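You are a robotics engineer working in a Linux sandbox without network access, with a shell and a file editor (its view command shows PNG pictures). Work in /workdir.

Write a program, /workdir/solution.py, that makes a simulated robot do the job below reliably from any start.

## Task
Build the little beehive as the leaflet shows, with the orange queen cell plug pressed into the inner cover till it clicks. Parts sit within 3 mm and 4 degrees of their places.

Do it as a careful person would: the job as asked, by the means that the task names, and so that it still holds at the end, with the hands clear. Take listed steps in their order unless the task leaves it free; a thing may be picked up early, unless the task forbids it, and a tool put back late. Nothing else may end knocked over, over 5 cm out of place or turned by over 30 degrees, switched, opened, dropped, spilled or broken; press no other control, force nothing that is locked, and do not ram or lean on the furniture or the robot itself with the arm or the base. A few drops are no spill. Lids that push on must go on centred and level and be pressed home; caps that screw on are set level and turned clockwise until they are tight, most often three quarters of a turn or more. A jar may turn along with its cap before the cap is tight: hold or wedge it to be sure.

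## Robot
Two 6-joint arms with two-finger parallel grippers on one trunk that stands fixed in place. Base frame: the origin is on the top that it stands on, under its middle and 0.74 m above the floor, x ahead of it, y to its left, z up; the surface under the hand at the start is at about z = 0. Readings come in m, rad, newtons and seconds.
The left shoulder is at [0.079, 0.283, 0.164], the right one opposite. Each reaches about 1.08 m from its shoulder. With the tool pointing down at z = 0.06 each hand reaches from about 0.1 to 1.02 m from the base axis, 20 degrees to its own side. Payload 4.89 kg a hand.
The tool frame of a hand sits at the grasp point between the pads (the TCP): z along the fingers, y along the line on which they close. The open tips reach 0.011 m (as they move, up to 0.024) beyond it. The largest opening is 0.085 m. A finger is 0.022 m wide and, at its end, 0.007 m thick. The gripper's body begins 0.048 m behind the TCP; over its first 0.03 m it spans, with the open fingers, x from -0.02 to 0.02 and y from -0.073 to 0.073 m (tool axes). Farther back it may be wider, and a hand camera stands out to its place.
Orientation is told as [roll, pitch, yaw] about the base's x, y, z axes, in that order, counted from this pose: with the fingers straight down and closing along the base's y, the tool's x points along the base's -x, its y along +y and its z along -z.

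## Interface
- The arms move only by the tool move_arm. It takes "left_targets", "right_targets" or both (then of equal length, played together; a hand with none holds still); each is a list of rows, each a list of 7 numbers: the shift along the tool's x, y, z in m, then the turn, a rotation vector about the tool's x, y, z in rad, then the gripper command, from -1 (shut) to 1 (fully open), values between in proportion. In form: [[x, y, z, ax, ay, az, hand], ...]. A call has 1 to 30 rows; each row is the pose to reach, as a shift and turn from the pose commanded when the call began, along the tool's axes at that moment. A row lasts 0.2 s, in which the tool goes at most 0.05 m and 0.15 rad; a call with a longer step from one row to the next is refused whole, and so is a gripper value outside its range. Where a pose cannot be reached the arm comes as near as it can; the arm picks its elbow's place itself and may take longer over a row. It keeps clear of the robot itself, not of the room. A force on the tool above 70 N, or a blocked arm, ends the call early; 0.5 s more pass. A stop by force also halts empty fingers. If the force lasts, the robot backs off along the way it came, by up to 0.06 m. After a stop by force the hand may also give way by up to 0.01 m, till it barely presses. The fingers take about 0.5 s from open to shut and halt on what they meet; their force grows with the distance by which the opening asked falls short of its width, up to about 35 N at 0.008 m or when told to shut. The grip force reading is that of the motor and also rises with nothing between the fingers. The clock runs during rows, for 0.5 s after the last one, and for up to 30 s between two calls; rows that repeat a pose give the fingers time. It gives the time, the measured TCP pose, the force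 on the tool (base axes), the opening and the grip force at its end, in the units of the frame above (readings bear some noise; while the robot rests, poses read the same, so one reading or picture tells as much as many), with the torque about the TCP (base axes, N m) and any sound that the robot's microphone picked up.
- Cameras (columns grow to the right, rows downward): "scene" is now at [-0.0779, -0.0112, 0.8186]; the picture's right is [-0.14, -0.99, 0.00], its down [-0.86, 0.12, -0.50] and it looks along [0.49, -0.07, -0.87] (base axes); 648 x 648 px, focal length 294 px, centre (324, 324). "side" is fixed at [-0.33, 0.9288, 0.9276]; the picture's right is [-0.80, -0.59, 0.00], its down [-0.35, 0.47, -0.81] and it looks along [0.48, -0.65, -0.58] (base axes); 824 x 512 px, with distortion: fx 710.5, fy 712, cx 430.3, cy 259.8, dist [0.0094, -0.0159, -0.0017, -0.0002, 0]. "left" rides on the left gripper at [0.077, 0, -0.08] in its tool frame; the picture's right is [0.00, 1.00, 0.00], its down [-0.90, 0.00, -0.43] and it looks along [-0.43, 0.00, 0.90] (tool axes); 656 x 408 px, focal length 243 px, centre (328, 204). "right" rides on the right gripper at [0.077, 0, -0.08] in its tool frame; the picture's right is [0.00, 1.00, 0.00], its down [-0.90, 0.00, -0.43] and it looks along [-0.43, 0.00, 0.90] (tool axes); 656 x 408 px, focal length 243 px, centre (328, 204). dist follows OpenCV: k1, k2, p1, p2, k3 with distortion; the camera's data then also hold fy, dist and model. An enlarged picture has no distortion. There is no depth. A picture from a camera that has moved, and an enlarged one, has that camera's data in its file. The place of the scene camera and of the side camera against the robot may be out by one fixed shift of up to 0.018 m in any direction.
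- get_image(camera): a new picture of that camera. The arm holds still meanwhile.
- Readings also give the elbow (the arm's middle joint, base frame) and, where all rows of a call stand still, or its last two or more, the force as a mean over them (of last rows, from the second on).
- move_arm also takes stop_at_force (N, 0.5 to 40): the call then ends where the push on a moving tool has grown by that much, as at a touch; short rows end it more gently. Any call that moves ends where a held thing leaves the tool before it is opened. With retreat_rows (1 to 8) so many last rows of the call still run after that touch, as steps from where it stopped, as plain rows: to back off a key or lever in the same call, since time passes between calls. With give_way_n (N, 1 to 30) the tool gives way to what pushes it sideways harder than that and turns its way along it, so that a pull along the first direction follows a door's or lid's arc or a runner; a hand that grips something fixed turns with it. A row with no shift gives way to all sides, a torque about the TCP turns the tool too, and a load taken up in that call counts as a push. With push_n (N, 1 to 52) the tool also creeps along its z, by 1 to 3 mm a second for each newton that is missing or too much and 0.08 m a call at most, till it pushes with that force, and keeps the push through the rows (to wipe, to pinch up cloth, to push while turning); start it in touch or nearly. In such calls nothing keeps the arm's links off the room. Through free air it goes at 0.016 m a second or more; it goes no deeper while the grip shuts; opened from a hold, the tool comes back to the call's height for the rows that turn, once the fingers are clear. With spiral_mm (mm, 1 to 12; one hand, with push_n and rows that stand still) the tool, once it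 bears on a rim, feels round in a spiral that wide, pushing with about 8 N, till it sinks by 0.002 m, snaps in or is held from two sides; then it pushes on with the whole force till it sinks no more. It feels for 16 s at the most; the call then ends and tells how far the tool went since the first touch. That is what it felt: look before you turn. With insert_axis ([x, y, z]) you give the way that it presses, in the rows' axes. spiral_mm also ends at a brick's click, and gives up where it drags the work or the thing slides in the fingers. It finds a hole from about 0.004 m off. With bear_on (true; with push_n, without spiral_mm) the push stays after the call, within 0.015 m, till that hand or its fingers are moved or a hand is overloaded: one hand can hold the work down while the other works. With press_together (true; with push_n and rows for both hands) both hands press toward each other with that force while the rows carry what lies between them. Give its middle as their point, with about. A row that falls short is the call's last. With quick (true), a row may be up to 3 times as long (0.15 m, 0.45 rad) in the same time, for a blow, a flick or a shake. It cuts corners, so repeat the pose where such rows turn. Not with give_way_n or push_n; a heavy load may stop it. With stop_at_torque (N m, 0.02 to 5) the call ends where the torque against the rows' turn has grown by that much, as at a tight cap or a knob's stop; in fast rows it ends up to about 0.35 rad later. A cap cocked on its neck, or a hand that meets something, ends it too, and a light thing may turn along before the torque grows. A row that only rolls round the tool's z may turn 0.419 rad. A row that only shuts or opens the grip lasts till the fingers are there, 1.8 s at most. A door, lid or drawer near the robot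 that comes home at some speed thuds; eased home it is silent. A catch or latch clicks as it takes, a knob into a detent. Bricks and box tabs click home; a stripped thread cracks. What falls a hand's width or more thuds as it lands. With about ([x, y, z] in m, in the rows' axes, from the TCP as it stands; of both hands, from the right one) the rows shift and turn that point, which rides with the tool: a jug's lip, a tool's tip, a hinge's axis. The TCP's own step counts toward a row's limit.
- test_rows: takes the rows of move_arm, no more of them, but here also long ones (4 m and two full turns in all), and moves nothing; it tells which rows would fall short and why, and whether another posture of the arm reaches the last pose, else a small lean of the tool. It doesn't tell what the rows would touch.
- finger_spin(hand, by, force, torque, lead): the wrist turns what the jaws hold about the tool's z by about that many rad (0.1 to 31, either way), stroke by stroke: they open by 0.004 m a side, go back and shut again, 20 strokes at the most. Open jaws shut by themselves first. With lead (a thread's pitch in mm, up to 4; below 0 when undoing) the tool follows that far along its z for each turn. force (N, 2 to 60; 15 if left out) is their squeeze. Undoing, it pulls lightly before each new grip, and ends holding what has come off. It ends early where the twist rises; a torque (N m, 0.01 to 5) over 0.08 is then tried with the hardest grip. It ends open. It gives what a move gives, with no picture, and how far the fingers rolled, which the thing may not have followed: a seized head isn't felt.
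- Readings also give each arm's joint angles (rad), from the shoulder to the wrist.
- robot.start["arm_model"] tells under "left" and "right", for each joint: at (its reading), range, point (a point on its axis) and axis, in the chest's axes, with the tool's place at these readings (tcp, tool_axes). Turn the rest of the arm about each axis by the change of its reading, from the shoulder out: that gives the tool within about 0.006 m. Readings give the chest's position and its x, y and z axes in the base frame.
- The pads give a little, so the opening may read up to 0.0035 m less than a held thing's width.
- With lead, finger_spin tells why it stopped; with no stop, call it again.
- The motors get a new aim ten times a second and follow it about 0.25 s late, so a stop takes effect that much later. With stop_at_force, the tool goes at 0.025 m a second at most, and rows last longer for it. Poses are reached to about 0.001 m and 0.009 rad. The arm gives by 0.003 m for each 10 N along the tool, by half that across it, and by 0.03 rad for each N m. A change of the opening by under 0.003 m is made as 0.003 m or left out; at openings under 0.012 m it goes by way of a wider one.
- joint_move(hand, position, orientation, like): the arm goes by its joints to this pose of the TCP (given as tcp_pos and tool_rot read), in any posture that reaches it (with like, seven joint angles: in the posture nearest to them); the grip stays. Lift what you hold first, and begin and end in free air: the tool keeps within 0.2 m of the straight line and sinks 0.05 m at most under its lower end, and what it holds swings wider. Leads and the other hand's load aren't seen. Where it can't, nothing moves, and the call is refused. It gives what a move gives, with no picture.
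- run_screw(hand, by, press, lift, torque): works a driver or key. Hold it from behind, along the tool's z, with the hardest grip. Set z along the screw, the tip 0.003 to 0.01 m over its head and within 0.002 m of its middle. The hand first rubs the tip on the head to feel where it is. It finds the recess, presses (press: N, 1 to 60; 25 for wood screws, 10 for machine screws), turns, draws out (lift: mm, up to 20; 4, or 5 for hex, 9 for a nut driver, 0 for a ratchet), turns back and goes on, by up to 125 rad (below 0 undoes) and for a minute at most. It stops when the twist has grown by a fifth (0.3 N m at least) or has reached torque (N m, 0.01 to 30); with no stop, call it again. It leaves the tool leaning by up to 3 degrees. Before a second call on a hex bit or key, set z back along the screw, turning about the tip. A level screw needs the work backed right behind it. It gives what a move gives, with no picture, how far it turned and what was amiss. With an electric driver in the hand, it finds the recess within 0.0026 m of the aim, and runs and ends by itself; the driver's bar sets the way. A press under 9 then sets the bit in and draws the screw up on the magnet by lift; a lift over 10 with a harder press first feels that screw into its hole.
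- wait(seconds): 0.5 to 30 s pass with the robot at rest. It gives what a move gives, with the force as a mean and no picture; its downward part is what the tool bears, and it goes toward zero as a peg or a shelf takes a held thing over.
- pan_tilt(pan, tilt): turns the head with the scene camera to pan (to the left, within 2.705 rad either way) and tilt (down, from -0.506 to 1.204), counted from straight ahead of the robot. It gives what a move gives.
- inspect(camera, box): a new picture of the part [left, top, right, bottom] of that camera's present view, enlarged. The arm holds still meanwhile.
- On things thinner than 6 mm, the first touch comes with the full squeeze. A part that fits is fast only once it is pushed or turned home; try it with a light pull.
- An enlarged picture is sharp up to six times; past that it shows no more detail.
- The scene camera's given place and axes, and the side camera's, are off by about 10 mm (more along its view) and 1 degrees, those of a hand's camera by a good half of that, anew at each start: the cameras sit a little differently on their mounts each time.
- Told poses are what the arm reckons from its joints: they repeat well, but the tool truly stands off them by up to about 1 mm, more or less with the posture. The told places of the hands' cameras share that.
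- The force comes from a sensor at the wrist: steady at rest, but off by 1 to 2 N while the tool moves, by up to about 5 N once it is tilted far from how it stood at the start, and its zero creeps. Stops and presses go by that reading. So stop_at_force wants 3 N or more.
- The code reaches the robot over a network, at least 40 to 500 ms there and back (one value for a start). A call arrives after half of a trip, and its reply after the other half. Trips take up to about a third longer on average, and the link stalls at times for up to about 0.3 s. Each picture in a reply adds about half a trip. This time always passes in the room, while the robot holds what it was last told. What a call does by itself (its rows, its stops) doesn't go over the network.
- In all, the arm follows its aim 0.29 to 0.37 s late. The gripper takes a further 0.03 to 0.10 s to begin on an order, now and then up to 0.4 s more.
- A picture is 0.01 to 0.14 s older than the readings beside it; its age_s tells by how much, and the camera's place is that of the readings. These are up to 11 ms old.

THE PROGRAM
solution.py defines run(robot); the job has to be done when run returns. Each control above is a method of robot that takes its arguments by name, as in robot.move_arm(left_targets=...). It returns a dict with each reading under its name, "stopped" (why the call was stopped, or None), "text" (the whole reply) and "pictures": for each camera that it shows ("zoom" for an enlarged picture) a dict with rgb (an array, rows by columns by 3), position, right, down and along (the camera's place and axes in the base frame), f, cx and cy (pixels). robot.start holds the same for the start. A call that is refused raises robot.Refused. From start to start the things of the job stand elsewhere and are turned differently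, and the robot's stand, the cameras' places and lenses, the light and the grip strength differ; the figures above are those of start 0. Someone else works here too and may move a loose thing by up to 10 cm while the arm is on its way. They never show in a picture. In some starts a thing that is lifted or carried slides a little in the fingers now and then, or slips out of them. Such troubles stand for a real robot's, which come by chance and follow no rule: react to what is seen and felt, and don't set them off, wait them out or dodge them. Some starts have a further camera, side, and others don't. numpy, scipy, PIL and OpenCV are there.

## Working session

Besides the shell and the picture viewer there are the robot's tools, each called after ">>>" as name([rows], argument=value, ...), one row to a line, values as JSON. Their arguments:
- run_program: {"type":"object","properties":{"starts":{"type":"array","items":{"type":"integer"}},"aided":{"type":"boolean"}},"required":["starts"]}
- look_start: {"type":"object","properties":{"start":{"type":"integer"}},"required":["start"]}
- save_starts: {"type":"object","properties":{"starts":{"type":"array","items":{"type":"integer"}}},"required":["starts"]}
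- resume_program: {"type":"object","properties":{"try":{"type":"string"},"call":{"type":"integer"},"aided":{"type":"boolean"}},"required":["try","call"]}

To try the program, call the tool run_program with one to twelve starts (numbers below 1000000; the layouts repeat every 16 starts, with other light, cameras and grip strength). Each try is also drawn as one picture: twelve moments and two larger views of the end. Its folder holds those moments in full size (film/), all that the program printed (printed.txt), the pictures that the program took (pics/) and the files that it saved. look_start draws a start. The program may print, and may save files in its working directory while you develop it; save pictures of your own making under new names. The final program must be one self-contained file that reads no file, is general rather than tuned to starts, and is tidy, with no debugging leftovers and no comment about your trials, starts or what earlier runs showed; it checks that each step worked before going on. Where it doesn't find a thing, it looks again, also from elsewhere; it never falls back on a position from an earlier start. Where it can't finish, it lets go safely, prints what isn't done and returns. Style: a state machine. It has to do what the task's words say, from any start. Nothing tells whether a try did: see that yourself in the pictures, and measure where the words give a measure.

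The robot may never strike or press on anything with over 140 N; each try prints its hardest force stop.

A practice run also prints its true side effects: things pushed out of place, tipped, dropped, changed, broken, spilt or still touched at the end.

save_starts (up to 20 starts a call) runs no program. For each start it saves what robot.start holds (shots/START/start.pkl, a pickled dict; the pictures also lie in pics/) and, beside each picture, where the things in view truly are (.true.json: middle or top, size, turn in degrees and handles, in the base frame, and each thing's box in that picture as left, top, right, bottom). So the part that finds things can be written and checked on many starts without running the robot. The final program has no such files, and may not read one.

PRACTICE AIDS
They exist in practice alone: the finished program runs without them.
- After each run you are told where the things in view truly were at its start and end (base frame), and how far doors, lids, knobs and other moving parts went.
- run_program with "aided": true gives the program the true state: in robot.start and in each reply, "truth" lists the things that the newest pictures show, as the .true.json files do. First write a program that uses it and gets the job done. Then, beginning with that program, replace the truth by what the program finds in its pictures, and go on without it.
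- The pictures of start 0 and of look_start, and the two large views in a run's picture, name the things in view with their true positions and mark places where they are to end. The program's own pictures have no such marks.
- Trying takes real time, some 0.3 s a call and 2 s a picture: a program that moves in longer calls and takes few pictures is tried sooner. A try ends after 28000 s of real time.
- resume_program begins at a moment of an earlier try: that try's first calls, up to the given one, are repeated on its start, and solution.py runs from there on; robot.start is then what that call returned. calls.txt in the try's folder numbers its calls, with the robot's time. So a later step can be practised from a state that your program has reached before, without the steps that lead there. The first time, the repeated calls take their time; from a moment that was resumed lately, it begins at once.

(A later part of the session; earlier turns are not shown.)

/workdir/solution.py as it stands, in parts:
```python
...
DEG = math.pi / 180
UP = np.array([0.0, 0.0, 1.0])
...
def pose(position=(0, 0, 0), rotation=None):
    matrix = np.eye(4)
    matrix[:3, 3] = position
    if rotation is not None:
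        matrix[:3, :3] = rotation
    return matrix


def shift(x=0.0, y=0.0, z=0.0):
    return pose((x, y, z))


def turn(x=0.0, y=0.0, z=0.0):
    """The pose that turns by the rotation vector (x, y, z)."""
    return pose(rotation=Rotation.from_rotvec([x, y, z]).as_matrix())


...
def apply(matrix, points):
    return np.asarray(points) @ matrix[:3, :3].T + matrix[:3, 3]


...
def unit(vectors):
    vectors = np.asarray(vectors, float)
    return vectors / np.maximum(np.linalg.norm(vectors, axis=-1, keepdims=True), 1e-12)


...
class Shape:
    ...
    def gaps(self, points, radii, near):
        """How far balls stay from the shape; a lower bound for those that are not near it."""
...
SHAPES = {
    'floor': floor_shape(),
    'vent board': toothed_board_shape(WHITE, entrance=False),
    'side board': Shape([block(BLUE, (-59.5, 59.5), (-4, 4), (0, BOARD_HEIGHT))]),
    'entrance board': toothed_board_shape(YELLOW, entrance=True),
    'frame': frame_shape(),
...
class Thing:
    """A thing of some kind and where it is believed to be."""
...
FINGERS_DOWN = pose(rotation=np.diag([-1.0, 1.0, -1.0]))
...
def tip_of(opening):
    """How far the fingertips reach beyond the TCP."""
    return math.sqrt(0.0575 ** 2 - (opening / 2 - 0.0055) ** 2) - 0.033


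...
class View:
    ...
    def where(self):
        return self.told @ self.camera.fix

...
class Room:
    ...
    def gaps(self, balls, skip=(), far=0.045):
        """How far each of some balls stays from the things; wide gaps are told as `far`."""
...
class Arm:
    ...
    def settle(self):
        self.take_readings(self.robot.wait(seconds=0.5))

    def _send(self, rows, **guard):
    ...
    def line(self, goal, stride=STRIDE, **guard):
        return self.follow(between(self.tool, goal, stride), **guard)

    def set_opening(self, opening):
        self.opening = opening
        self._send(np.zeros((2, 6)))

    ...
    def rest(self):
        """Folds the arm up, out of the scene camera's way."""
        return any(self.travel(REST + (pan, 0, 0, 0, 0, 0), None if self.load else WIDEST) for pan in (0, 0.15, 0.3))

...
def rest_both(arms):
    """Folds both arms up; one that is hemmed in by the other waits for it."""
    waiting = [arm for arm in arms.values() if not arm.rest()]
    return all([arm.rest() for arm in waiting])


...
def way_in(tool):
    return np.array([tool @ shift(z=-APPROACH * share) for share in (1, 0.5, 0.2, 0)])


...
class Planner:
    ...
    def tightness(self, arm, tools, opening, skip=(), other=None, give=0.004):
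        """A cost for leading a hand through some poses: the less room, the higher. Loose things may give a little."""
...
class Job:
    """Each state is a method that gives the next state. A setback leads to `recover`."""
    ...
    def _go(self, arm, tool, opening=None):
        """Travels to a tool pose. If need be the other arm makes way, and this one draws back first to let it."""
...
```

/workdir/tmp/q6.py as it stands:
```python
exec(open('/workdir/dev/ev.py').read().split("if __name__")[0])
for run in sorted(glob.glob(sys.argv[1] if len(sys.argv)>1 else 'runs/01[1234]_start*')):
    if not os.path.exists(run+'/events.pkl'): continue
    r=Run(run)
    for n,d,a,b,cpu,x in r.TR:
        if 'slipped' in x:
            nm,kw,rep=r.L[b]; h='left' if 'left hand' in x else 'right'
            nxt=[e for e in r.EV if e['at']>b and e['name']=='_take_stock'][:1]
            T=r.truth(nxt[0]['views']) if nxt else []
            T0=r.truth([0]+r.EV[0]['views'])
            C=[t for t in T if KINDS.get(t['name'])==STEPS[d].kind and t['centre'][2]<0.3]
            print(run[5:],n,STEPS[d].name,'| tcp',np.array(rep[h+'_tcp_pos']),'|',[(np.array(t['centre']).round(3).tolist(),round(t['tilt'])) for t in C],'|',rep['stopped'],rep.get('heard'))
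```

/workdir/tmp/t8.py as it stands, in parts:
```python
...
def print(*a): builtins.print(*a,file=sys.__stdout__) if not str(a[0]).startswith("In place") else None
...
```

>>> run_program(starts=[152,153,154,155,156,157,158,159,160,161,162,163], aided=false)

```text
start 152: the program ran to its end; ended at 584 s after 344 calls; force stops 0; side effects: none; picture: runs/016_start152/film.png
truly, at the start (base frame, m): hive floor middle [0.421, -0.133, 0.068], turned -91.0 degrees; blue side board middle [0.136, 0.041, 0.069], turned -78.0 degrees; blue side board middle [0.179, 0.05, 0.069], turned -78.0 degrees; yellow entrance board middle [0.222, 0.059, 0.069], turned -78.0 degrees; white vent board middle [0.265, 0.068, 0.069], turned -78.0 degrees; wax frame middle [0.292, -0.389, 0.058], turned -112.0 degrees; wax frame middle [0.276, -0.432, 0.058], turned -112.0 degrees; wax frame middle [0.259, -0.474, 0.058], turned -112.0 degrees; fondant feeder middle [0.127, -0.563, 0.05], turned -106.0 degrees; inner cover middle [0.436, 0.157, 0.014], turned -93.0 degrees; hive roof middle [0.522, -0.402, 0.034], turned 8.0 degrees; queen cell plug middle [0.288, -0.294, 0.008], turned 103.0 degrees; beehive leaflet middle [0.713, 0.114, 0.133], turned -89.0 degrees; frame rack middle [0.276, -0.432, 0.011], turned -112.0 degrees; hand brush middle [0.74, -0.57, 0.039], turned -82.0 degrees; cell block middle [0.226, -0.18, 0.017], turned -90.0 degrees
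truly, at the end (base frame, m): hive floor middle [0.421, -0.133, 0.068], turned -91.0 degrees; blue side board middle [0.434, -0.23, 0.075], turned -1.0 degrees; blue side board middle [0.438, -0.036, 0.075], turned -1.0 degrees; yellow entrance board middle [0.369, -0.132, 0.075], turned -91.0 degrees; white vent board middle [0.503, -0.135, 0.075], turned -91.0 degrees; wax frame middle [0.437, -0.073, 0.076], turned -91.0 degrees; wax frame middle [0.436, -0.113, 0.076], turned -91.0 degrees; wax frame middle [0.436, -0.153, 0.076], turned -91.0 degrees; fondant feeder middle [0.435, -0.193, 0.076], turned -91.0 degrees; inner cover middle [0.436, -0.133, 0.144], turned -91.0 degrees; hive roof middle [0.437, -0.133, 0.154], turned 89.0 degrees; queen cell plug middle [0.437, -0.093, 0.133], turned 19.0 degrees
In place: white vent board
In place: left blue side board
In place: right blue side board
In place: yellow entrance board
In place: first wax frame
In place: second wax frame
In place: third wax frame
In place: fondant feeder
In place: inner cover
In place: queen cell plug
In place: roof
The hive is built.

start 153: the program ran to its end; ended at 974 s after 442 calls; force stops 0; side effects: none; picture: runs/016_start153/film.png
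truly, at the start (base frame, m): hive floor middle [0.414, -0.035, 0.068], turned -178.0 degrees; blue side board middle [0.178, 0.187, 0.069], turned -58.0 degrees; blue side board middle [0.216, 0.21, 0.069], turned -58.0 degrees; yellow entrance board middle [0.253, 0.233, 0.069], turned -58.0 degrees; white vent board middle [0.29, 0.256, 0.069], turned -58.0 degrees; wax frame middle [0.208, -0.145, 0.019], turned 87.0 degrees; wax frame middle [0.205, -0.17, 0.04], turned 87.0 degrees; wax frame middle [0.256, -0.245, 0.041], turned -81.0 degrees; fondant feeder middle [0.253, -0.416, 0.05], turned 106.0 degrees; inner cover middle [0.475, 0.313, 0.014], turned -98.0 degrees; hive roof middle [0.548, -0.346, 0.034], turned -64.0 degrees; queen cell plug middle [0.136, 0.018, 0.008], turned -174.0 degrees; beehive leaflet middle [0.687, 0.3, 0.133], turned -90.0 degrees; hand brush middle [0.74, -0.42, 0.039], turned -82.0 degrees
truly, at the end (base frame, m): hive floor middle [0.414, -0.035, 0.068], turned -178.0 degrees; blue side board middle [0.317, -0.052, 0.075], turned -89.0 degrees; blue side board middle [0.511, -0.048, 0.075], turned -89.0 degrees; yellow entrance board middle [0.413, 0.016, 0.075], turned 2.0 degrees; white vent board middle [0.416, -0.117, 0.075], turned 2.0 degrees; wax frame middle [0.394, -0.051, 0.076], turned -179.0 degrees; wax frame middle [0.434, -0.05, 0.076], turned -179.0 degrees; wax frame middle [0.474, -0.048, 0.076], turned -179.0 degrees; fondant feeder middle [0.354, -0.052, 0.076], turned -178.0 degrees; inner cover middle [0.414, -0.051, 0.144], turned -178.0 degrees; hive roof middle [0.414, -0.05, 0.154], turned 1.0 degrees; queen cell plug middle [0.454, -0.05, 0.133], turned 10.0 degrees
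In place: white vent board
In place: left blue side board
In place: right blue side board
In place: yellow entrance board
In place: first wax frame
In place: second wax frame
In place: third wax frame
In place: fondant feeder
Setback: the fingers did not close on the inner cover
In place: inner cover
In place: queen cell plug
In place: roof
The hive is built.

start 154: the program ran to its end; ended at 697 s after 343 calls; force stops 0; side effects: none; picture: runs/016_start154/film.png
truly, at the start (base frame, m): hive floor middle [0.403, -0.132, 0.068], turned 173.0 degrees; blue side board middle [0.122, 0.094, 0.069], turned -58.0 degrees; blue side board middle [0.16, 0.117, 0.069], turned -58.0 degrees; yellow entrance board middle [0.197, 0.14, 0.069], turned -58.0 degrees; white vent board middle [0.235, 0.163, 0.069], turned -58.0 degrees; wax frame middle [0.336, -0.323, 0.058], turned -92.0 degrees; wax frame middle [0.335, -0.369, 0.058], turned -92.0 degrees; wax frame middle [0.334, -0.415, 0.058], turned -92.0 degrees; fondant feeder middle [0.332, -0.533, 0.05], turned -42.0 degrees; inner cover middle [0.44, 0.238, 0.014], turned -122.0 degrees; hive roof middle [0.54, -0.425, 0.034], turned 87.0 degrees; queen cell plug middle [0.192, -0.192, 0.008], turned -26.0 degrees; beehive leaflet middle [0.717, 0.199, 0.133], turned -92.0 degrees; hand brush middle [0.74, -0.52, 0.039], turned -82.0 degrees; frame rack middle [0.335, -0.369, 0.011], turned -92.0 degrees
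truly, at the end (base frame, m): hive floor middle [0.403, -0.132, 0.068], turned 173.0 degrees; blue side board middle [0.304, -0.136, 0.075], turned -97.0 degrees; blue side board middle [0.497, -0.159, 0.075], turned -96.0 degrees; yellow entrance board middle [0.409, -0.08, 0.075], turned -7.0 degrees; white vent board middle [0.393, -0.214, 0.075], turned -6.0 degrees; wax frame middle [0.46, -0.154, 0.076], turned -7.0 degrees; wax frame middle [0.421, -0.149, 0.076], turned -7.0 degrees; wax frame middle [0.381, -0.145, 0.076], turned -7.0 degrees; fondant feeder middle [0.341, -0.14, 0.076], turned 173.0 degrees; inner cover middle [0.401, -0.147, 0.144], turned 173.0 degrees; hive roof middle [0.401, -0.148, 0.154], turned 173.0 degrees; queen cell plug middle [0.441, -0.151, 0.133], turned 14.0 degrees
In place: white vent board
In place: left blue side board
In place: right blue side board
In place: yellow entrance board
In place: first wax frame
In place: second wax frame
In place: third wax frame
In place: fondant feeder
In place: inner cover
In place: queen cell plug
In place: roof
The hive is built.

start 155: the program ran to its end; ended at 631 s after 372 calls; force stops 0; side effects: none; picture: runs/016_start155/film.png
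truly, at the start (base frame, m): hive floor middle [0.426, -0.196, 0.068], turned -78.0 degrees; blue side board middle [0.206, 0.097, 0.069], turned -106.0 degrees; blue side board middle [0.249, 0.085, 0.069], turned -106.0 degrees; yellow entrance board middle [0.291, 0.073, 0.069], turned -106.0 degrees; white vent board middle [0.333, 0.06, 0.069], turned -106.0 degrees; wax frame middle [0.303, -0.432, 0.058], turned -125.0 degrees; wax frame middle [0.277, -0.47, 0.058], turned -125.0 degrees; wax frame middle [0.251, -0.507, 0.058], turned -125.0 degrees; fondant feeder middle [0.2, -0.634, 0.05], turned -101.0 degrees; inner cover middle [0.484, 0.105, 0.014], turned -99.0 degrees; hive roof middle [0.529, -0.518, 0.034], turned -118.0 degrees; queen cell plug middle [0.243, -0.321, 0.008], turned 92.0 degrees; beehive leaflet middle [0.709, -0.053, 0.133], turned -87.0 degrees; frame rack middle [0.277, -0.47, 0.011], turned -125.0 degrees; hand brush middle [0.74, -0.62, 0.039], turned -82.0 degrees
truly, at the end (base frame, m): hive floor middle [0.426, -0.196, 0.068], turned -78.0 degrees; blue side board middle [0.461, -0.288, 0.075], turned -169.0 degrees; blue side board middle [0.422, -0.098, 0.075], turned 12.0 degrees; yellow entrance board middle [0.375, -0.206, 0.075], turned -78.0 degrees; white vent board middle [0.507, -0.18, 0.075], turned -78.0 degrees; wax frame middle [0.429, -0.134, 0.076], turned -79.0 degrees; wax frame middle [0.437, -0.173, 0.076], turned -78.0 degrees; wax frame middle [0.444, -0.213, 0.076], turned -78.0 degrees; fondant feeder middle [0.452, -0.252, 0.076], turned -78.0 degrees; inner cover middle [0.441, -0.194, 0.144], turned -78.0 degrees; hive roof middle [0.442, -0.193, 0.154], turned 101.0 degrees; queen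 cell plug middle [0.433, -0.154, 0.133], turned 150.0 degrees
In place: white vent board
In place: left blue side board
In place: right blue side board
In place: yellow entrance board
In place: first wax frame
In place: second wax frame
In place: third wax frame
In place: fondant feeder
In place: inner cover
Setback: the plug has slipped out of the left hand
In place: queen cell plug
In place: roof
The hive is built.

start 156: the program ran to its end; ended at 791 s after 435 calls; force stops 0; side effects: none; picture: runs/016_start156/film.png
truly, at the start (base frame, m): hive floor middle [0.371, -0.127, 0.068], turned -81.0 degrees; blue side board middle [0.146, 0.084, 0.069], turned -53.0 degrees; blue side board middle [0.181, 0.111, 0.069], turned -53.0 degrees; yellow entrance board middle [0.216, 0.137, 0.069], turned -53.0 degrees; white vent board middle [0.251, 0.164, 0.069], turned -53.0 degrees; wax frame middle [0.244, -0.301, 0.058], turned -96.0 degrees; wax frame middle [0.239, -0.347, 0.058], turned -96.0 degrees; wax frame middle [0.234, -0.392, 0.058], turned -96.0 degrees; fondant feeder middle [0.175, -0.566, 0.05], turned 115.0 degrees; inner cover middle [0.429, 0.224, 0.014], turned 93.0 degrees; hive roof middle [0.449, -0.538, 0.034], turned 177.0 degrees; queen cell plug middle [0.053, -0.199, 0.008], turned -95.0 degrees; beehive leaflet middle [0.648, 0.039, 0.133], turned -89.0 degrees; hand brush middle [0.69, -0.57, 0.039], turned -82.0 degrees
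truly, at the end (base frame, m): hive floor middle [0.372, -0.127, 0.068], turned -81.0 degrees; blue side board middle [0.402, -0.22, 0.075], turned 9.0 degrees; blue side board middle [0.372, -0.029, 0.075], turned 9.0 degrees; yellow entrance board middle [0.321, -0.135, 0.075], turned -81.0 degrees; white vent board middle [0.454, -0.114, 0.075], turned -81.0 degrees; wax frame middle [0.378, -0.066, 0.076], turned -81.0 degrees; wax frame middle [0.384, -0.105, 0.076], turned 99.0 degrees; wax frame middle [0.39, -0.144, 0.076], turned 99.0 degrees; fondant feeder middle [0.396, -0.184, 0.076], turned 99.0 degrees; inner cover middle [0.387, -0.125, 0.144], turned -81.0 degrees; hive roof middle [0.387, -0.124, 0.154], turned -81.0 degrees; queen cell plug middle [0.381, -0.086, 0.133], turned 88.0 degrees
In place: white vent board
In place: left blue side board
In place: right blue side board
In place: yellow entrance board
In place: first wax frame
In place: second wax frame
In place: third wax frame
In place: fondant feeder
In place: inner cover
In place: queen cell plug
In place: roof
The hive is built.

start 157: the program ran to its end; ended at 644 s after 336 calls; force stops 0; side effects: none; picture: runs/016_start157/film.png
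truly, at the start (base frame, m): hive floor middle [0.42, 0.015, 0.068], turned -101.0 degrees; blue side board middle [0.138, 0.259, 0.069], turned -77.0 degrees; blue side board middle [0.181, 0.269, 0.069], turned -77.0 degrees; yellow entrance board middle [0.221, 0.279, 0.069], turned -77.0 degrees; white vent board middle [0.259, 0.287, 0.069], turned -77.0 degrees; wax frame middle [0.201, -0.131, 0.058], turned -83.0 degrees; wax frame middle [0.206, -0.177, 0.058], turned -83.0 degrees; wax frame middle [0.212, -0.223, 0.058], turned -83.0 degrees; fondant feeder middle [0.247, -0.437, 0.05], turned -166.0 degrees; inner cover middle [0.438, 0.288, 0.014], turned -81.0 degrees; hive roof middle [0.438, -0.272, 0.034], turned -78.0 degrees; queen cell plug middle [0.15, -0.301, 0.008], turned -110.0 degrees; board rack middle [0.194, 0.272, 0.013], turned -77.0 degrees; hand brush middle [0.69, -0.42, 0.039], turned -82.0 degrees; cell block middle [0.176, -0.03, 0.017], turned -90.0 degrees; beehive leaflet middle [0.656, 0.279, 0.133], turned -90.0 degrees
truly, at the end (base frame, m): hive floor middle [0.42, 0.015, 0.068], turned -101.0 degrees; blue side board middle [0.417, -0.083, 0.075], turned -11.0 degrees; blue side board middle [0.453, 0.108, 0.075], turned -11.0 degrees; yellow entrance board middle [0.369, 0.025, 0.075], turned -101.0 degrees; white vent board middle [0.501, 0.0, 0.075], turned -101.0 degrees; wax frame middle [0.431, -0.007, 0.076], turned -101.0 degrees; wax frame middle [0.438, 0.032, 0.076], turned -100.0 degrees; wax frame middle [0.445, 0.071, 0.076], turned -101.0 degrees; fondant feeder middle [0.424, -0.047, 0.076], turned 79.0 degrees; inner cover middle [0.435, 0.012, 0.144], turned -101.0 degrees; hive roof middle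 [0.436, 0.012, 0.154], turned 79.0 degrees; queen cell plug middle [0.443, 0.051, 0.133], turned 8.0 degrees
In place: white vent board
In place: left blue side board
In place: right blue side board
In place: yellow entrance board
In place: first wax frame
In place: second wax frame
In place: third wax frame
In place: fondant feeder
In place: inner cover
In place: queen cell plug
In place: roof
The hive is built.

start 158: the program ran to its end; ended at 584 s after 349 calls; force stops 0; side effects: none; picture: runs/016_start158/film.png
truly, at the start (base frame, m): hive floor middle [0.45, -0.002, 0.068], turned -162.0 degrees; blue side board middle [0.122, 0.156, 0.069], turned -110.0 degrees; blue side board middle [0.164, 0.141, 0.069], turned -110.0 degrees; yellow entrance board middle [0.205, 0.126, 0.069], turned -110.0 degrees; white vent board middle [0.246, 0.111, 0.069], turned -110.0 degrees; wax frame middle [0.323, -0.201, 0.058], turned -106.0 degrees; wax frame middle [0.31, -0.245, 0.058], turned -106.0 degrees; wax frame middle [0.298, -0.289, 0.058], turned -106.0 degrees; fondant feeder middle [0.279, -0.493, 0.05], turned -12.0 degrees; inner cover middle [0.479, 0.279, 0.014], turned -86.0 degrees; hive roof middle [0.549, -0.323, 0.034], turned -109.0 degrees; queen cell plug middle [0.149, -0.2, 0.008], turned -173.0 degrees; beehive leaflet middle [0.721, 0.271, 0.133], turned -91.0 degrees; frame rack middle [0.31, -0.245, 0.011], turned -106.0 degrees
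truly, at the end (base frame, m): hive floor middle [0.45, -0.002, 0.068], turned -162.0 degrees; blue side board middle [0.361, -0.046, 0.075], turned -72.0 degrees; blue side board middle [0.547, 0.013, 0.075], turned -73.0 degrees; yellow entrance board middle [0.435, 0.047, 0.075], turned 18.0 degrees; white vent board middle [0.475, -0.081, 0.075], turned 18.0 degrees; wax frame middle [0.474, -0.011, 0.076], turned 17.0 degrees; wax frame middle [0.512, 0.001, 0.076], turned 17.0 degrees; wax frame middle [0.436, -0.023, 0.076], turned 17.0 degrees; fondant feeder middle [0.398, -0.035, 0.076], turned -163.0 degrees; inner cover middle [0.454, -0.017, 0.144], turned -162.0 degrees; hive roof middle [0.454, -0.016, 0.154], turned -162.0 degrees; queen cell plug middle [0.492, -0.004, 0.133], turned 104.0 degrees; frame rack middle [0.31, -0.245, 0.011], turned -106.0 degrees
In place: white vent board
In place: left blue side board
In place: right blue side board
In place: yellow entrance board
In place: first wax frame
In place: second wax frame
In place: third wax frame
In place: fondant feeder
In place: inner cover
In place: queen cell plug
In place: roof
The hive is built.

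start 159: the program ran to its end; ended at 677 s after 371 calls; force stops 0; side effects: none; picture: runs/016_start159/film.png
truly, at the start (base frame, m): hive floor middle [0.457, -0.106, 0.068], turned 104.0 degrees; blue side board middle [0.187, 0.16, 0.069], turned -74.0 degrees; blue side board middle [0.229, 0.173, 0.069], turned -74.0 degrees; yellow entrance board middle [0.272, 0.185, 0.069], turned -74.0 degrees; white vent board middle [0.314, 0.198, 0.069], turned -74.0 degrees; wax frame middle [0.305, -0.314, 0.058], turned -98.0 degrees; wax frame middle [0.298, -0.36, 0.058], turned -98.0 degrees; wax frame middle [0.292, -0.405, 0.058], turned -98.0 degrees; fondant feeder middle [0.204, -0.57, 0.05], turned 61.0 degrees; inner cover middle [0.485, 0.247, 0.014], turned 96.0 degrees; hive roof middle [0.533, -0.494, 0.034], turned -176.0 degrees; queen cell plug middle [0.119, -0.201, 0.008], turned -101.0 degrees; beehive leaflet middle [0.725, 0.162, 0.133], turned -90.0 degrees; frame rack middle [0.298, -0.36, 0.011], turned -98.0 degrees; board rack middle [0.25, 0.179, 0.013], turned -74.0 degrees; cell block middle [0.226, -0.13, 0.017], turned -90.0 degrees
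truly, at the end (base frame, m): hive floor middle [0.457, -0.106, 0.068], turned 104.0 degrees; blue side board middle [0.419, -0.016, 0.075], turned 14.0 degrees; blue side board middle [0.465, -0.204, 0.075], turned 14.0 degrees; yellow entrance board middle [0.507, -0.094, 0.075], turned -76.0 degrees; white vent board middle [0.377, -0.126, 0.075], turned -76.0 degrees; wax frame middle [0.457, -0.168, 0.076], turned -76.0 degrees; wax frame middle [0.447, -0.13, 0.076], turned -76.0 degrees; wax frame middle [0.437, -0.091, 0.076], turned -76.0 degrees; fondant feeder middle [0.428, -0.052, 0.076], turned 104.0 degrees; inner cover middle [0.442, -0.11, 0.144], turned 104.0 degrees; hive roof middle [0.442, -0.109, 0.154], turned -76.0 degrees; queen cell plug middle [0.451, -0.149, 0.133], turned -29.0 degrees
Setback: the vent board has slipped out of the left hand
In place: white vent board
In place: left blue side board
In place: right blue side board
In place: yellow entrance board
In place: first wax frame
In place: second wax frame
In place: third wax frame
In place: fondant feeder
In place: inner cover
In place: queen cell plug
In place: roof
The hive is built.

start 160: the program ran to its end; ended at 672 s after 394 calls; force stops 0; side effects: none; picture: runs/016_start160/film.png
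truly, at the start (base frame, m): hive floor middle [0.403, 0.01, 0.068], turned 85.0 degrees; blue side board middle [0.204, 0.277, 0.069], turned -104.0 degrees; blue side board middle [0.247, 0.267, 0.069], turned -104.0 degrees; yellow entrance board middle [0.289, 0.256, 0.069], turned -104.0 degrees; white vent board middle [0.332, 0.245, 0.069], turned -104.0 degrees; wax frame middle [0.172, -0.138, 0.058], turned -111.0 degrees; wax frame middle [0.156, -0.181, 0.058], turned -111.0 degrees; wax frame middle [0.14, -0.224, 0.058], turned -111.0 degrees; fondant feeder middle [0.265, -0.376, 0.05], turned -128.0 degrees; inner cover middle [0.502, 0.266, 0.014], turned -91.0 degrees; hive roof middle [0.528, -0.237, 0.034], turned -174.0 degrees; queen cell plug middle [0.559, -0.102, 0.008], turned -126.0 degrees; beehive leaflet middle [0.708, 0.29, 0.133], turned -89.0 degrees; board rack middle [0.268, 0.261, 0.013], turned -104.0 degrees; cell block middle [0.226, -0.03, 0.017], turned -90.0 degrees; hand brush middle [0.74, -0.42, 0.039], turned -82.0 degrees
truly, at the end (base frame, m): hive floor middle [0.403, 0.01, 0.068], turned 85.0 degrees; blue side board middle [0.396, 0.108, 0.075], turned -5.0 degrees; blue side board middle [0.38, -0.086, 0.075], turned 175.0 degrees; yellow entrance board middle [0.455, 0.006, 0.075], turned 85.0 degrees; white vent board middle [0.321, 0.017, 0.075], turned 85.0 degrees; wax frame middle [0.387, -0.009, 0.076], turned -95.0 degrees; wax frame middle [0.384, -0.048, 0.076], turned -95.0 degrees; wax frame middle [0.39, 0.031, 0.076], turned -94.0 degrees; fondant feeder middle [0.393, 0.071, 0.076], turned 86.0 degrees; inner cover middle [0.388, 0.011, 0.144], turned 85.0 degrees; hive roof middle [0.389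, 0.012, 0.154], turned -95.0 degrees; queen cell plug middle [0.385, -0.029, 0.133], turned -23.0 degrees
In place: white vent board
In place: left blue side board
In place: right blue side board
In place: yellow entrance board
In place: first wax frame
In place: second wax frame
In place: third wax frame
In place: fondant feeder
Setback: the fingers did not close on the inner cover
In place: inner cover
In place: queen cell plug
In place: roof
The hive is built.

start 161: the program ran to its end; ended at 767 s after 385 calls; force stops 0; side effects: none; picture: runs/016_start161/film.png
truly, at the start (base frame, m): hive floor middle [0.418, 0.192, 0.068], turned -106.0 degrees; blue side board middle [0.233, 0.495, 0.069], turned -100.0 degrees; blue side board middle [0.276, 0.487, 0.069], turned -100.0 degrees; yellow entrance board middle [0.319, 0.479, 0.069], turned -100.0 degrees; white vent board middle [0.362, 0.471, 0.069], turned -100.0 degrees; wax frame middle [0.176, 0.022, 0.058], turned -82.0 degrees; wax frame middle [0.183, -0.023, 0.058], turned -82.0 degrees; wax frame middle [0.189, -0.069, 0.058], turned -82.0 degrees; fondant feeder middle [0.395, -0.224, 0.05], turned 29.0 degrees; inner cover middle [0.495, 0.456, 0.014], turned -89.0 degrees; hive roof middle [0.567, -0.122, 0.034], turned 84.0 degrees; queen cell plug middle [0.111, 0.175, 0.008], turned -99.0 degrees; board rack middle [0.298, 0.483, 0.013], turned -100.0 degrees; cell block middle [0.226, 0.17, 0.017], turned -90.0 degrees; frame rack middle [0.183, -0.023, 0.011], turned -82.0 degrees
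truly, at the end (base frame, m): hive floor middle [0.418, 0.192, 0.068], turned -106.0 degrees; blue side board middle [0.405, 0.094, 0.075], turned -16.0 degrees; blue side board middle [0.458, 0.281, 0.075], turned 164.0 degrees; yellow entrance board middle [0.367, 0.206, 0.075], turned -106.0 degrees; white vent board middle [0.496, 0.169, 0.075], turned -106.0 degrees; wax frame middle [0.438, 0.207, 0.076], turned -106.0 degrees; wax frame middle [0.448, 0.245, 0.076], turned -106.0 degrees; wax frame middle [0.427, 0.169, 0.076], turned -106.0 degrees; fondant feeder middle [0.415, 0.13, 0.076], turned 74.0 degrees; inner cover middle [0.432, 0.188, 0.144], turned -106.0 degrees; hive roof middle [0.432, 0.188, 0.154], turned 74.0 degrees; queen cell plug middle [0.443, 0.227, 0.133], turned 59.0 degrees
In place: white vent board
In place: left blue side board
In place: right blue side board
In place: yellow entrance board
In place: first wax frame
In place: second wax frame
In place: third wax frame
In place: fondant feeder
Setback: the cover has slipped out of the left hand
In place: inner cover
In place: queen cell plug
In place: roof
The hive is built.

start 162: the program ran to its end; ended at 702 s after 353 calls; force stops 0; side effects: none; picture: runs/016_start162/film.png
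truly, at the start (base frame, m): hive floor middle [0.389, 0.011, 0.068], turned -84.0 degrees; blue side board middle [0.213, 0.293, 0.069], turned -92.0 degrees; blue side board middle [0.257, 0.291, 0.069], turned -92.0 degrees; yellow entrance board middle [0.301, 0.289, 0.069], turned -92.0 degrees; white vent board middle [0.345, 0.287, 0.069], turned -92.0 degrees; wax frame middle [0.214, -0.199, 0.058], turned -96.0 degrees; wax frame middle [0.208, -0.244, 0.058], turned -96.0 degrees; wax frame middle [0.203, -0.29, 0.058], turned -96.0 degrees; fondant feeder middle [0.197, -0.42, 0.05], turned 167.0 degrees; inner cover middle [0.494, 0.328, 0.014], turned -97.0 degrees; hive roof middle [0.536, -0.285, 0.034], turned -109.0 degrees; queen cell plug middle [0.223, 0.108, 0.008], turned 127.0 degrees; beehive leaflet middle [0.701, 0.299, 0.133], turned -90.0 degrees; board rack middle [0.279, 0.29, 0.013], turned -92.0 degrees; cell block middle [0.226, -0.03, 0.017], turned -90.0 degrees; hand brush middle [0.74, -0.42, 0.039], turned -82.0 degrees
truly, at the end (base frame, m): hive floor middle [0.389, 0.011, 0.068], turned -84.0 degrees; blue side board middle [0.413, -0.083, 0.075], turned 6.0 degrees; blue side board middle [0.394, 0.109, 0.075], turned -174.0 degrees; yellow entrance board middle [0.336, 0.006, 0.075], turned 96.0 degrees; white vent board middle [0.47, 0.019, 0.075], turned 96.0 degrees; wax frame middle [0.401, 0.032, 0.076], turned -84.0 degrees; wax frame middle [0.397, 0.072, 0.076], turned -84.0 degrees; wax frame middle [0.405, -0.008, 0.076], turned -84.0 degrees; fondant feeder middle [0.41, -0.047, 0.076], turned 96.0 degrees; inner cover middle [0.404, 0.013, 0.144], turned -84.0 degrees; hive roof middle [0.404, 0.014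, 0.154], turned -84.0 degrees; queen cell plug middle [0.399, 0.052, 0.133], turned 54.0 degrees
In place: white vent board
In place: left blue side board
In place: right blue side board
In place: yellow entrance board
In place: first wax frame
In place: second wax frame
In place: third wax frame
In place: fondant feeder
In place: inner cover
In place: queen cell plug
In place: roof
The hive is built.

start 163: the program ran to its end; ended at 695 s after 371 calls; force stops 0; side effects: none; picture: runs/016_start163/film.png
truly, at the start (base frame, m): hive floor middle [0.425, -0.006, 0.068], turned -90.0 degrees; blue side board middle [0.175, 0.299, 0.069], turned -108.0 degrees; blue side board middle [0.216, 0.286, 0.069], turned -108.0 degrees; yellow entrance board middle [0.258, 0.272, 0.069], turned -108.0 degrees; white vent board middle [0.3, 0.258, 0.069], turned -108.0 degrees; wax frame middle [0.239, -0.201, 0.058], turned -110.0 degrees; wax frame middle [0.223, -0.245, 0.058], turned -110.0 degrees; wax frame middle [0.207, -0.288, 0.058], turned -110.0 degrees; fondant feeder middle [0.401, -0.334, 0.05], turned 20.0 degrees; inner cover middle [0.464, 0.293, 0.014], turned 73.0 degrees; hive roof middle [0.586, -0.287, 0.034], turned -89.0 degrees; queen cell plug middle [0.251, 0.038, 0.008], turned -68.0 degrees; beehive leaflet middle [0.702, 0.285, 0.133], turned -89.0 degrees; hand brush middle [0.74, -0.42, 0.039], turned -82.0 degrees; board rack middle [0.237, 0.279, 0.013], turned -108.0 degrees
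truly, at the end (base frame, m): hive floor middle [0.425, -0.006, 0.068], turned -90.0 degrees; blue side board middle [0.44, -0.103, 0.075], turned 0.0 degrees; blue side board middle [0.441, 0.091, 0.075], turned 179.0 degrees; yellow entrance board middle [0.373, -0.005, 0.075], turned 90.0 degrees; white vent board middle [0.507, -0.006, 0.075], turned 89.0 degrees; wax frame middle [0.441, 0.054, 0.076], turned -91.0 degrees; wax frame middle [0.44, 0.014, 0.076], turned -91.0 degrees; wax frame middle [0.44, -0.026, 0.076], turned 90.0 degrees; fondant feeder middle [0.44, -0.066, 0.076], turned 89.0 degrees; inner cover middle [0.44, -0.006, 0.144], turned -91.0 degrees; hive roof middle [0.441, -0.006, 0.154], turned 90.0 degrees; queen cell plug middle [0.441, 0.034, 0.133], turned 37.0 degrees
In place: white vent board
In place: left blue side board
In place: right blue side board
In place: yellow entrance board
In place: first wax frame
In place: second wax frame
In place: third wax frame
In place: fondant feeder
In place: inner cover
In place: queen cell plug
Setback: the roof has slipped out of the right hand
In place: roof
The hive is built.
```

```bash
cd /workdir; cp solution.py backup/solution_016.py; cp -r src backup/src_016; cat > tmp/exp1.py <<'E'

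KINDS={'hive floor':'floor','blue side board':'side board','yellow entrance board':'entrance board','white vent board':'vent board','wax frame':'frame','fondant feeder':'feeder','inner cover':'cover','hive roof':'roof','beehive leaflet':'leaflet'}
np.set_printoptions(precision=3,suppress=True,linewidth=200)
def tlist(r):
    tr=r.get('truth') or []
    return tr.get('things',tr) if isinstance(tr,dict) else tr
def true_things(T):
    out=[]
    for t in T:
        k=KINDS.get(t['name'])
        if k is None: continue
        m=SHAPES[k].middle*[0,1,1] if k!='leaflet' else np.array([0,0,.1325])
        out.append(Thing(k,shift(*t['centre'])@turn(z=t['yaw']*DEG)@shift(*-m)))
    return out
def run(robot):
    job=Job(robot); job.room.level=0.15; rest_both(job.arms); job.room.level=0
    def look(name):
        T=tlist(robot.get_image(camera='scene')); return T,[(t['centre'],t['yaw'],t['tilt']) for t in T if t['name']==name]
    T,c=look('inner cover'); print(c)
    job.room.things=true_things(T); job.room.side_walls=(-.65,.65)
    cover=[t for t in job.room.things if t.kind=='cover'][0]
    arm=job.arms['left']
    for w in (0.05,0.05):
        opts=[]
        for sx,sy,flip in itertools.product((-1,1),(-1,1),(0,math.pi)):
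            inward=-unit([sx,sy,0]); across=np.cross(UP,inward)
            p=np.array([sx*.109,sy*.079,0.0025])+inward*(w/2-0.011)
            tool=cover.where@pose(p,np.c_[np.cross(across,-UP),across,-UP])@shift(z=-tip_of(w))@turn(z=flip)
            opts.append((job.planner.tightness(arm,way_in(tool),w+0.02),len(opts),tool))
        cost,_,tool=min(opts); print('cost',cost,tool[:3,3])
        job._go(arm,tool@shift(z=-0.07),w+0.02); arm.line(tool,0.01)
        arm.opening=w-0.008
        arm._send(np.zeros((4,6))); print('width',arm.width,arm.readings['left_finger_force'],arm.readings['left_contact_force'])
        arm.settle(); print('width',arm.width,arm.readings['left_finger_force'],look('inner cover')[1])
        arm.set_opening(0); print('width',arm.width,arm.readings['left_finger_force'],look('inner cover')[1])
        arm.line(shift(z=0.02)@arm.tool,0.005); print('lifted width',arm.width,look('inner cover')[1])
        robot.get_image(camera='left')
        arm.line(shift(z=-0.02)@arm.tool,0.005); arm.set_opening(w+0.02); arm.line(shift(z=0.08)@arm.tool); arm.rest()
        T,c=look('inner cover'); job.room.things=true_things(T); cover=[t for t in job.room.things if t.kind=='cover'][0]
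    # drag with the shut fingertips
    spot=apply(cover.where,(0.035,0,0.012))
    opts=[(job.planner.tightness(arm,way_in(t),0,skip=[cover]),k,t) for k in range(8) for t in [shift(*spot)@turn(z=k*math.pi/4)@FINGERS_DOWN@shift(z=-tip_of(0))]]
    cost,_,tool=min(opts); print(cost)
    job._go(arm,tool@shift(z=-0.05),0); arm.line(tool@shift(z=-0.006),0.01)
    print(arm.line(tool@shift(z=0.01),0.002,stop_at_force=4),arm.tool[:3,3]-tool[:3,3]); arm.settle(); print(arm.readings['left_contact_force'])
    for k in range(3):
        arm.line(shift(x=-0.01)@arm.tool,0.003); print(arm.tool[:3,3]-tool[:3,3],arm.readings['left_contact_force'],look('inner cover')[1])
    arm.line(shift(z=0.08)@arm.tool)
    # fingertips on the table
    tool=shift(0.33,0.1,0)@FINGERS_DOWN@shift(z=-tip_of(0))
    print('table gap',job.room.gaps(np.array([[0.33,0.1,0.01,0]])))
E
cat src/*.py tmp/exp1.py > solution.py; python -m py_compile solution.py
```

```text
(no output)
```

>>> run_program(starts=[0], aided=true)

```text
start 0: the program ran to its end; ended at 85 s after 44 calls; force stops 0; side effects: none; picture: runs/017_start0/film.png
truly, at the start (base frame, m): hive floor middle [0.403, 0.01, 0.068], turned 85.0 degrees; blue side board middle [0.204, 0.277, 0.069], turned -104.0 degrees; blue side board middle [0.247, 0.266, 0.069], turned -104.0 degrees; yellow entrance board middle [0.289, 0.256, 0.069], turned -104.0 degrees; white vent board middle [0.332, 0.245, 0.069], turned -104.0 degrees; wax frame middle [0.172, -0.138, 0.058], turned -111.0 degrees; wax frame middle [0.156, -0.181, 0.058], turned -111.0 degrees; wax frame middle [0.139, -0.224, 0.058], turned -111.0 degrees; fondant feeder middle [0.264, -0.376, 0.05], turned -128.0 degrees; inner cover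 middle [0.502, 0.266, 0.014], turned -91.0 degrees; hive roof middle [0.528, -0.237, 0.034], turned -174.0 degrees; queen cell plug middle [0.559, -0.102, 0.008], turned -126.0 degrees; beehive leaflet middle [0.708, 0.29, 0.133], turned -89.0 degrees; cell block middle [0.226, -0.03, 0.017], turned -90.0 degrees
truly, at the end (base frame, m): hive floor middle [0.403, 0.008, 0.068], turned 85.0 degrees; blue side board middle [0.204, 0.277, 0.069], turned -104.0 degrees; blue side board middle [0.247, 0.266, 0.069], turned -104.0 degrees; yellow entrance board middle [0.289, 0.256, 0.069], turned -104.0 degrees; white vent board middle [0.332, 0.245, 0.069], turned -104.0 degrees; wax frame middle [0.172, -0.138, 0.058], turned -111.0 degrees; wax frame middle [0.156, -0.181, 0.058], turned -111.0 degrees; wax frame middle [0.139, -0.224, 0.058], turned -111.0 degrees; fondant feeder middle [0.264, -0.376, 0.05], turned -128.0 degrees; inner cover middle [0.53, 0.222, 0.014], turned -95.0 degrees; hive roof middle [0.528, -0.237, 0.034], turned -174.0 degrees; queen cell plug middle [0.559, -0.102, 0.008], turned -126.0 degrees; beehive leaflet middle [0.714, 0.289, 0.133], turned -90.0 degrees; board rack middle [0.268, 0.261, 0.013], turned -104.0 degrees; cell block middle [0.226, -0.03, 0.017], turned -90.0 degrees
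[([0.502, 0.266, 0.014], -91.0, 0)]
cost 0.0 [0.435 0.366 0.024]
width 0.0425 0.0 [0.1, -0.2, 0.2]
width 0.0425 0.1 [([0.504, 0.262, 0.014], -92.0, 0)]
width 0.0 27.9 [([0.516, 0.243, 0.014], -93.0, 0)]
lifted width 0.0 [([0.516, 0.243, 0.014], -93.0, 0)]
cost 0.0 [0.452 0.346 0.024]
width 0.0421 0.0 [0.0, -0.1, 0.2]
width 0.0421 0.1 [([0.518, 0.24, 0.014], -94.0, 0)]
width 0.0 26.5 [([0.53, 0.222, 0.014], -95.0, 0)]
lifted width 0.0 [([0.53, 0.222, 0.014], -95.0, 0)]
0.0
True [ 0.     0.    -0.001]
[-0.1, -0.3, 0.6]
[-0.01 -0.   -0.  ] [0.6, -0.2, 0.3] [([0.53, 0.222, 0.014], -95.0, 0)]
[-0.02 -0.   -0.  ] [0.2, -0.5, 0.5] [([0.53, 0.222, 0.014], -95.0, 0)]
[-0.03 -0.   -0.  ] [0.4, 0.3, 0.0] [([0.53, 0.222, 0.014], -95.0, 0)]
table gap [-0.004]
```

```bash
cd /workdir; python - <<'E'
import cv2,numpy as np,glob
a=cv2.imread('start0/pics/000_side.png'); 
b=cv2.imread(sorted(glob.glob('runs/016_start154/pics/*scene*.png')+glob.glob('runs/016_start154/pics/*zoom*.png'))[0])
print(a.shape,b.shape)
b=cv2.resize(b,(512,512))
cv2.imwrite('tmp/a.png',np.hstack([a,b]))
E
ls runs/016_start154/pics | head -8; python tmp/q6.py 'runs/01[2-5]_start*' 2>&1 | tail -60
```

```text
(512, 824, 3) (648, 648, 3)
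000_left.json
000_left.png
000_right.json
000_right.png
000_scene.json
000_scene.png
000_side.json
000_side.png
012_start104 carry yellow entrance board | tcp [ 0.35 -0.11  0.29] | [([0.346, -0.117, 0.018], 90)] | stopped in row 6 (left hand): the held thing left the tool; the commanded pose is now the measured one thud
012_start104 lift inner cover | tcp [0.44 0.16 0.14] | [([0.435, 0.158, 0.014], 0)] | stopped in row 7 (left hand): the held thing left the tool; the commanded pose is now the measured one None
012_start108 lift yellow entrance board | tcp [0.21 0.14 0.27] | [([0.239, 0.221, 0.025], 110)] | stopped in row 10 (left hand): the held thing left the tool; the commanded pose is now the measured one None
012_start108 lift inner cover | tcp [0.45 0.29 0.11] | [([0.446, 0.292, 0.014], 0)] | stopped in row 6 (left hand): the held thing left the tool; the commanded pose is now the measured one None
012_start110 carry third wax frame | tcp [ 0.33 -0.26  0.28] | [([0.474, -0.01, 0.076], 0), ([0.512, 0.003, 0.076], 0), ([0.287, -0.363, 0.014], 93)] | stopped in row 4 (right hand): the held thing left the tool; the commanded pose is now the measured one thud
012_start110 lift third wax frame | tcp [ 0.33 -0.33  0.12] | [([0.474, -0.01, 0.076], 0), ([0.512, 0.003, 0.076], 0), ([0.294, -0.355, 0.021], 102)] | stopped in row 6 (right hand): the held thing left the tool; the commanded pose is now the measured one None
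012_start110 carry queen cell plug | tcp [ 0.27 -0.2   0.25] | [([0.36, -0.157, 0.021], 180)] | stopped in row 8 (right hand): the held thing left the tool; the commanded pose is now the measured one thud
013_start113 lift third wax frame | tcp [ 0.19 -0.07  0.26] | [([0.437, 0.207, 0.076], 0), ([0.449, 0.246, 0.076], 0), ([0.193, -0.068, 0.058], 0)] | stopped in row 10 (right hand): the held thing left the tool; the commanded pose is now the measured one None
013_start116 lift fondant feeder | tcp [ 0.29 -0.45  0.2 ] | [([0.249, -0.458, 0.015], 90)] | stopped in row 7 (right hand): the held thing left the tool; the commanded pose is now the measured one None
013_start117 lift first wax frame | tcp [ 0.22 -0.24  0.2 ] | [([0.213, -0.191, 0.058], 0), ([0.215, -0.237, 0.058], 0), ([0.219, -0.283, 0.058], 0)] | stopped in row 7 (right hand): the held thing left the tool; the commanded pose is now the measured one None
013_start123 lift yellow entrance board | tcp [0.29 0.07 0.21] | [([0.291, 0.073, 0.069], 0)] | stopped in row 7 (left hand): the held thing left the tool; the commanded pose is now the measured one None
013_start125 carry roof | tcp [ 0.44 -0.27  0.3 ] | [([0.461, -0.267, 0.034], 0)] | stopped in row 4 (right hand): the held thing left the tool; the commanded pose is now the measured one thud
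014_start128 carry yellow entrance board | tcp [0.34 0.21 0.3 ] | [([0.208, 0.111, 0.09], 90)] | stopped in row 8 (left hand): the held thing left the tool; the commanded pose is now the measured one thud
014_start128 lift inner cover | tcp [0.5  0.27 0.21] | [([0.492, 0.266, 0.014], 0)] | stopped in row 10 (left hand): the held thing left the tool; the commanded pose is now the measured one thud
014_start135 lift inner cover | tcp [0.47 0.19 0.21] | [([0.477, 0.198, 0.014], 0)] | stopped in row 10 (left hand): the held thing left the tool; the commanded pose is now the measured one thud
015_start140 carry yellow entrance board | tcp [ 0.3  -0.02  0.31] | [([0.277, 0.041, 0.097], 97)] | None None
015_start140 carry queen cell plug | tcp [ 0.16 -0.12  0.23] | [([0.162, -0.13, 0.008], 75)] | None None
015_start140 carry roof | tcp [ 0.46 -0.54  0.32] | [([0.459, -0.551, 0.034], 0)] | None None
015_start141 carry first wax frame | tcp [0.41 0.   0.3 ] | [([0.201, -0.131, 0.058], 0), ([0.206, -0.177, 0.058], 0), ([0.428, 0.013, 0.133], 48)] | None None
015_start141 carry second wax frame | tcp [ 0.36 -0.05  0.29] | [([0.201, -0.131, 0.058], 0), ([0.424, -0.017, 0.062], 84), ([0.445, 0.071, 0.076], 0)] | None None
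015_start142 lift second wax frame | tcp [ 0.32 -0.2   0.18] | [([0.321, -0.201, 0.058], 0), ([0.512, 0.002, 0.076], 0), ([0.298, -0.289, 0.058], 0)] | None None
015_start142 carry queen cell plug | tcp [ 0.21 -0.23  0.22] | [([0.232, -0.287, 0.008], 75)] | None None
015_start142 carry roof | tcp [ 0.54 -0.22  0.26] | [([0.539, -0.211, 0.041], 3)] | None None
015_start143 carry third wax frame | tcp [ 0.34 -0.37  0.29] | [([0.456, -0.168, 0.076], 0), ([0.447, -0.129, 0.076], 0), ([0.361, -0.329, 0.022], 90)] | None None
015_start143 carry inner cover | tcp [0.5  0.13 0.22] | [([0.504, 0.127, 0.018], 2)] | None None
015_start143 carry roof | tcp [ 0.52 -0.4   0.39] | [([0.524, -0.396, 0.034], 0)] | None None
015_start144 lift white vent board | tcp [0.33 0.25 0.24] | [([0.33, 0.24, 0.069], 0)] | None None
015_start144 carry third wax frame | tcp [ 0.23 -0.15  0.31] | [([0.387, -0.009, 0.076], 0), ([0.384, -0.049, 0.076], 0), ([0.349, -0.141, 0.07], 123)] | None None
015_start144 carry inner cover | tcp [0.49 0.21 0.21] | [([0.495, 0.224, 0.018], 2)] | None None
015_start145 carry white vent board | tcp [0.49 0.24 0.29] | [([0.494, 0.24, 0.075], 0)] | None None
015_start145 lift third wax frame | tcp [ 0.19 -0.07  0.24] | [([0.438, 0.207, 0.076], 0), ([0.45, 0.246, 0.076], 0), ([0.215, -0.066, 0.058], 0)] | None None
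015_start145 lift roof | tcp [ 0.57 -0.12  0.24] | [([0.577, -0.124, 0.034], 0)] | None None
015_start146 lift white vent board | tcp [0.35 0.29 0.22] | [([0.345, 0.287, 0.069], 0)] | None None
015_start146 carry second wax frame | tcp [ 0.28 -0.19  0.3 ] | [([0.399, 0.073, 0.076], 0), ([0.281, -0.184, 0.05], 0), ([0.203, -0.29, 0.058], 0)] | None None
015_start146 carry fondant feeder | tcp [ 0.37 -0.19  0.32] | [([0.398, -0.158, 0.015], 90)] | None None
015_start147 carry white vent board | tcp [0.38 0.2  0.31] | [([0.399, 0.17, 0.017], 89)] | None None
015_start148 carry white vent board | tcp [0.29 0.25 0.3 ] | [([0.35, 0.264, 0.016], 90)] | None None
015_start148 carry fondant feeder | tcp [ 0.34 -0.41  0.3 ] | [([0.242, -0.359, 0.015], 90)] | None None
015_start148 carry inner cover | tcp [0.45 0.12 0.22] | [([0.445, 0.2, 0.078], 41)] | None None
015_start149 lift white vent board | tcp [0.28 0.28 0.24] | [([0.282, 0.285, 0.069], 0)] | None None
015_start149 carry queen cell plug | tcp [0.17 0.01 0.22] | [([0.07, 0.028, 0.008], 75)] | None None
015_start150 carry white vent board | tcp [0.36 0.14 0.3 ] | [([0.41, 0.124, 0.016], 88)] | None None
015_start150 carry yellow entrance board | tcp [0.29 0.2  0.28] | [([0.291, 0.195, 0.069], 0)] | None None
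015_start150 carry roof | tcp [ 0.56 -0.37  0.26] | [([0.556, -0.371, 0.034], 0)] | None None
015_start151 carry yellow entrance board | tcp [0.32 0.04 0.3 ] | [([0.324, 0.018, 0.067], 4)] | None None
015_start151 carry third wax frame | tcp [ 0.33 -0.37  0.29] | [([0.454, -0.072, 0.076], 0), ([0.454, -0.112, 0.076], 0), ([0.352, -0.308, 0.024], 106)] | None None
015_start151 carry roof | tcp [ 0.5  -0.4   0.26] | [([0.506, -0.406, 0.034], 0)] | None None
```

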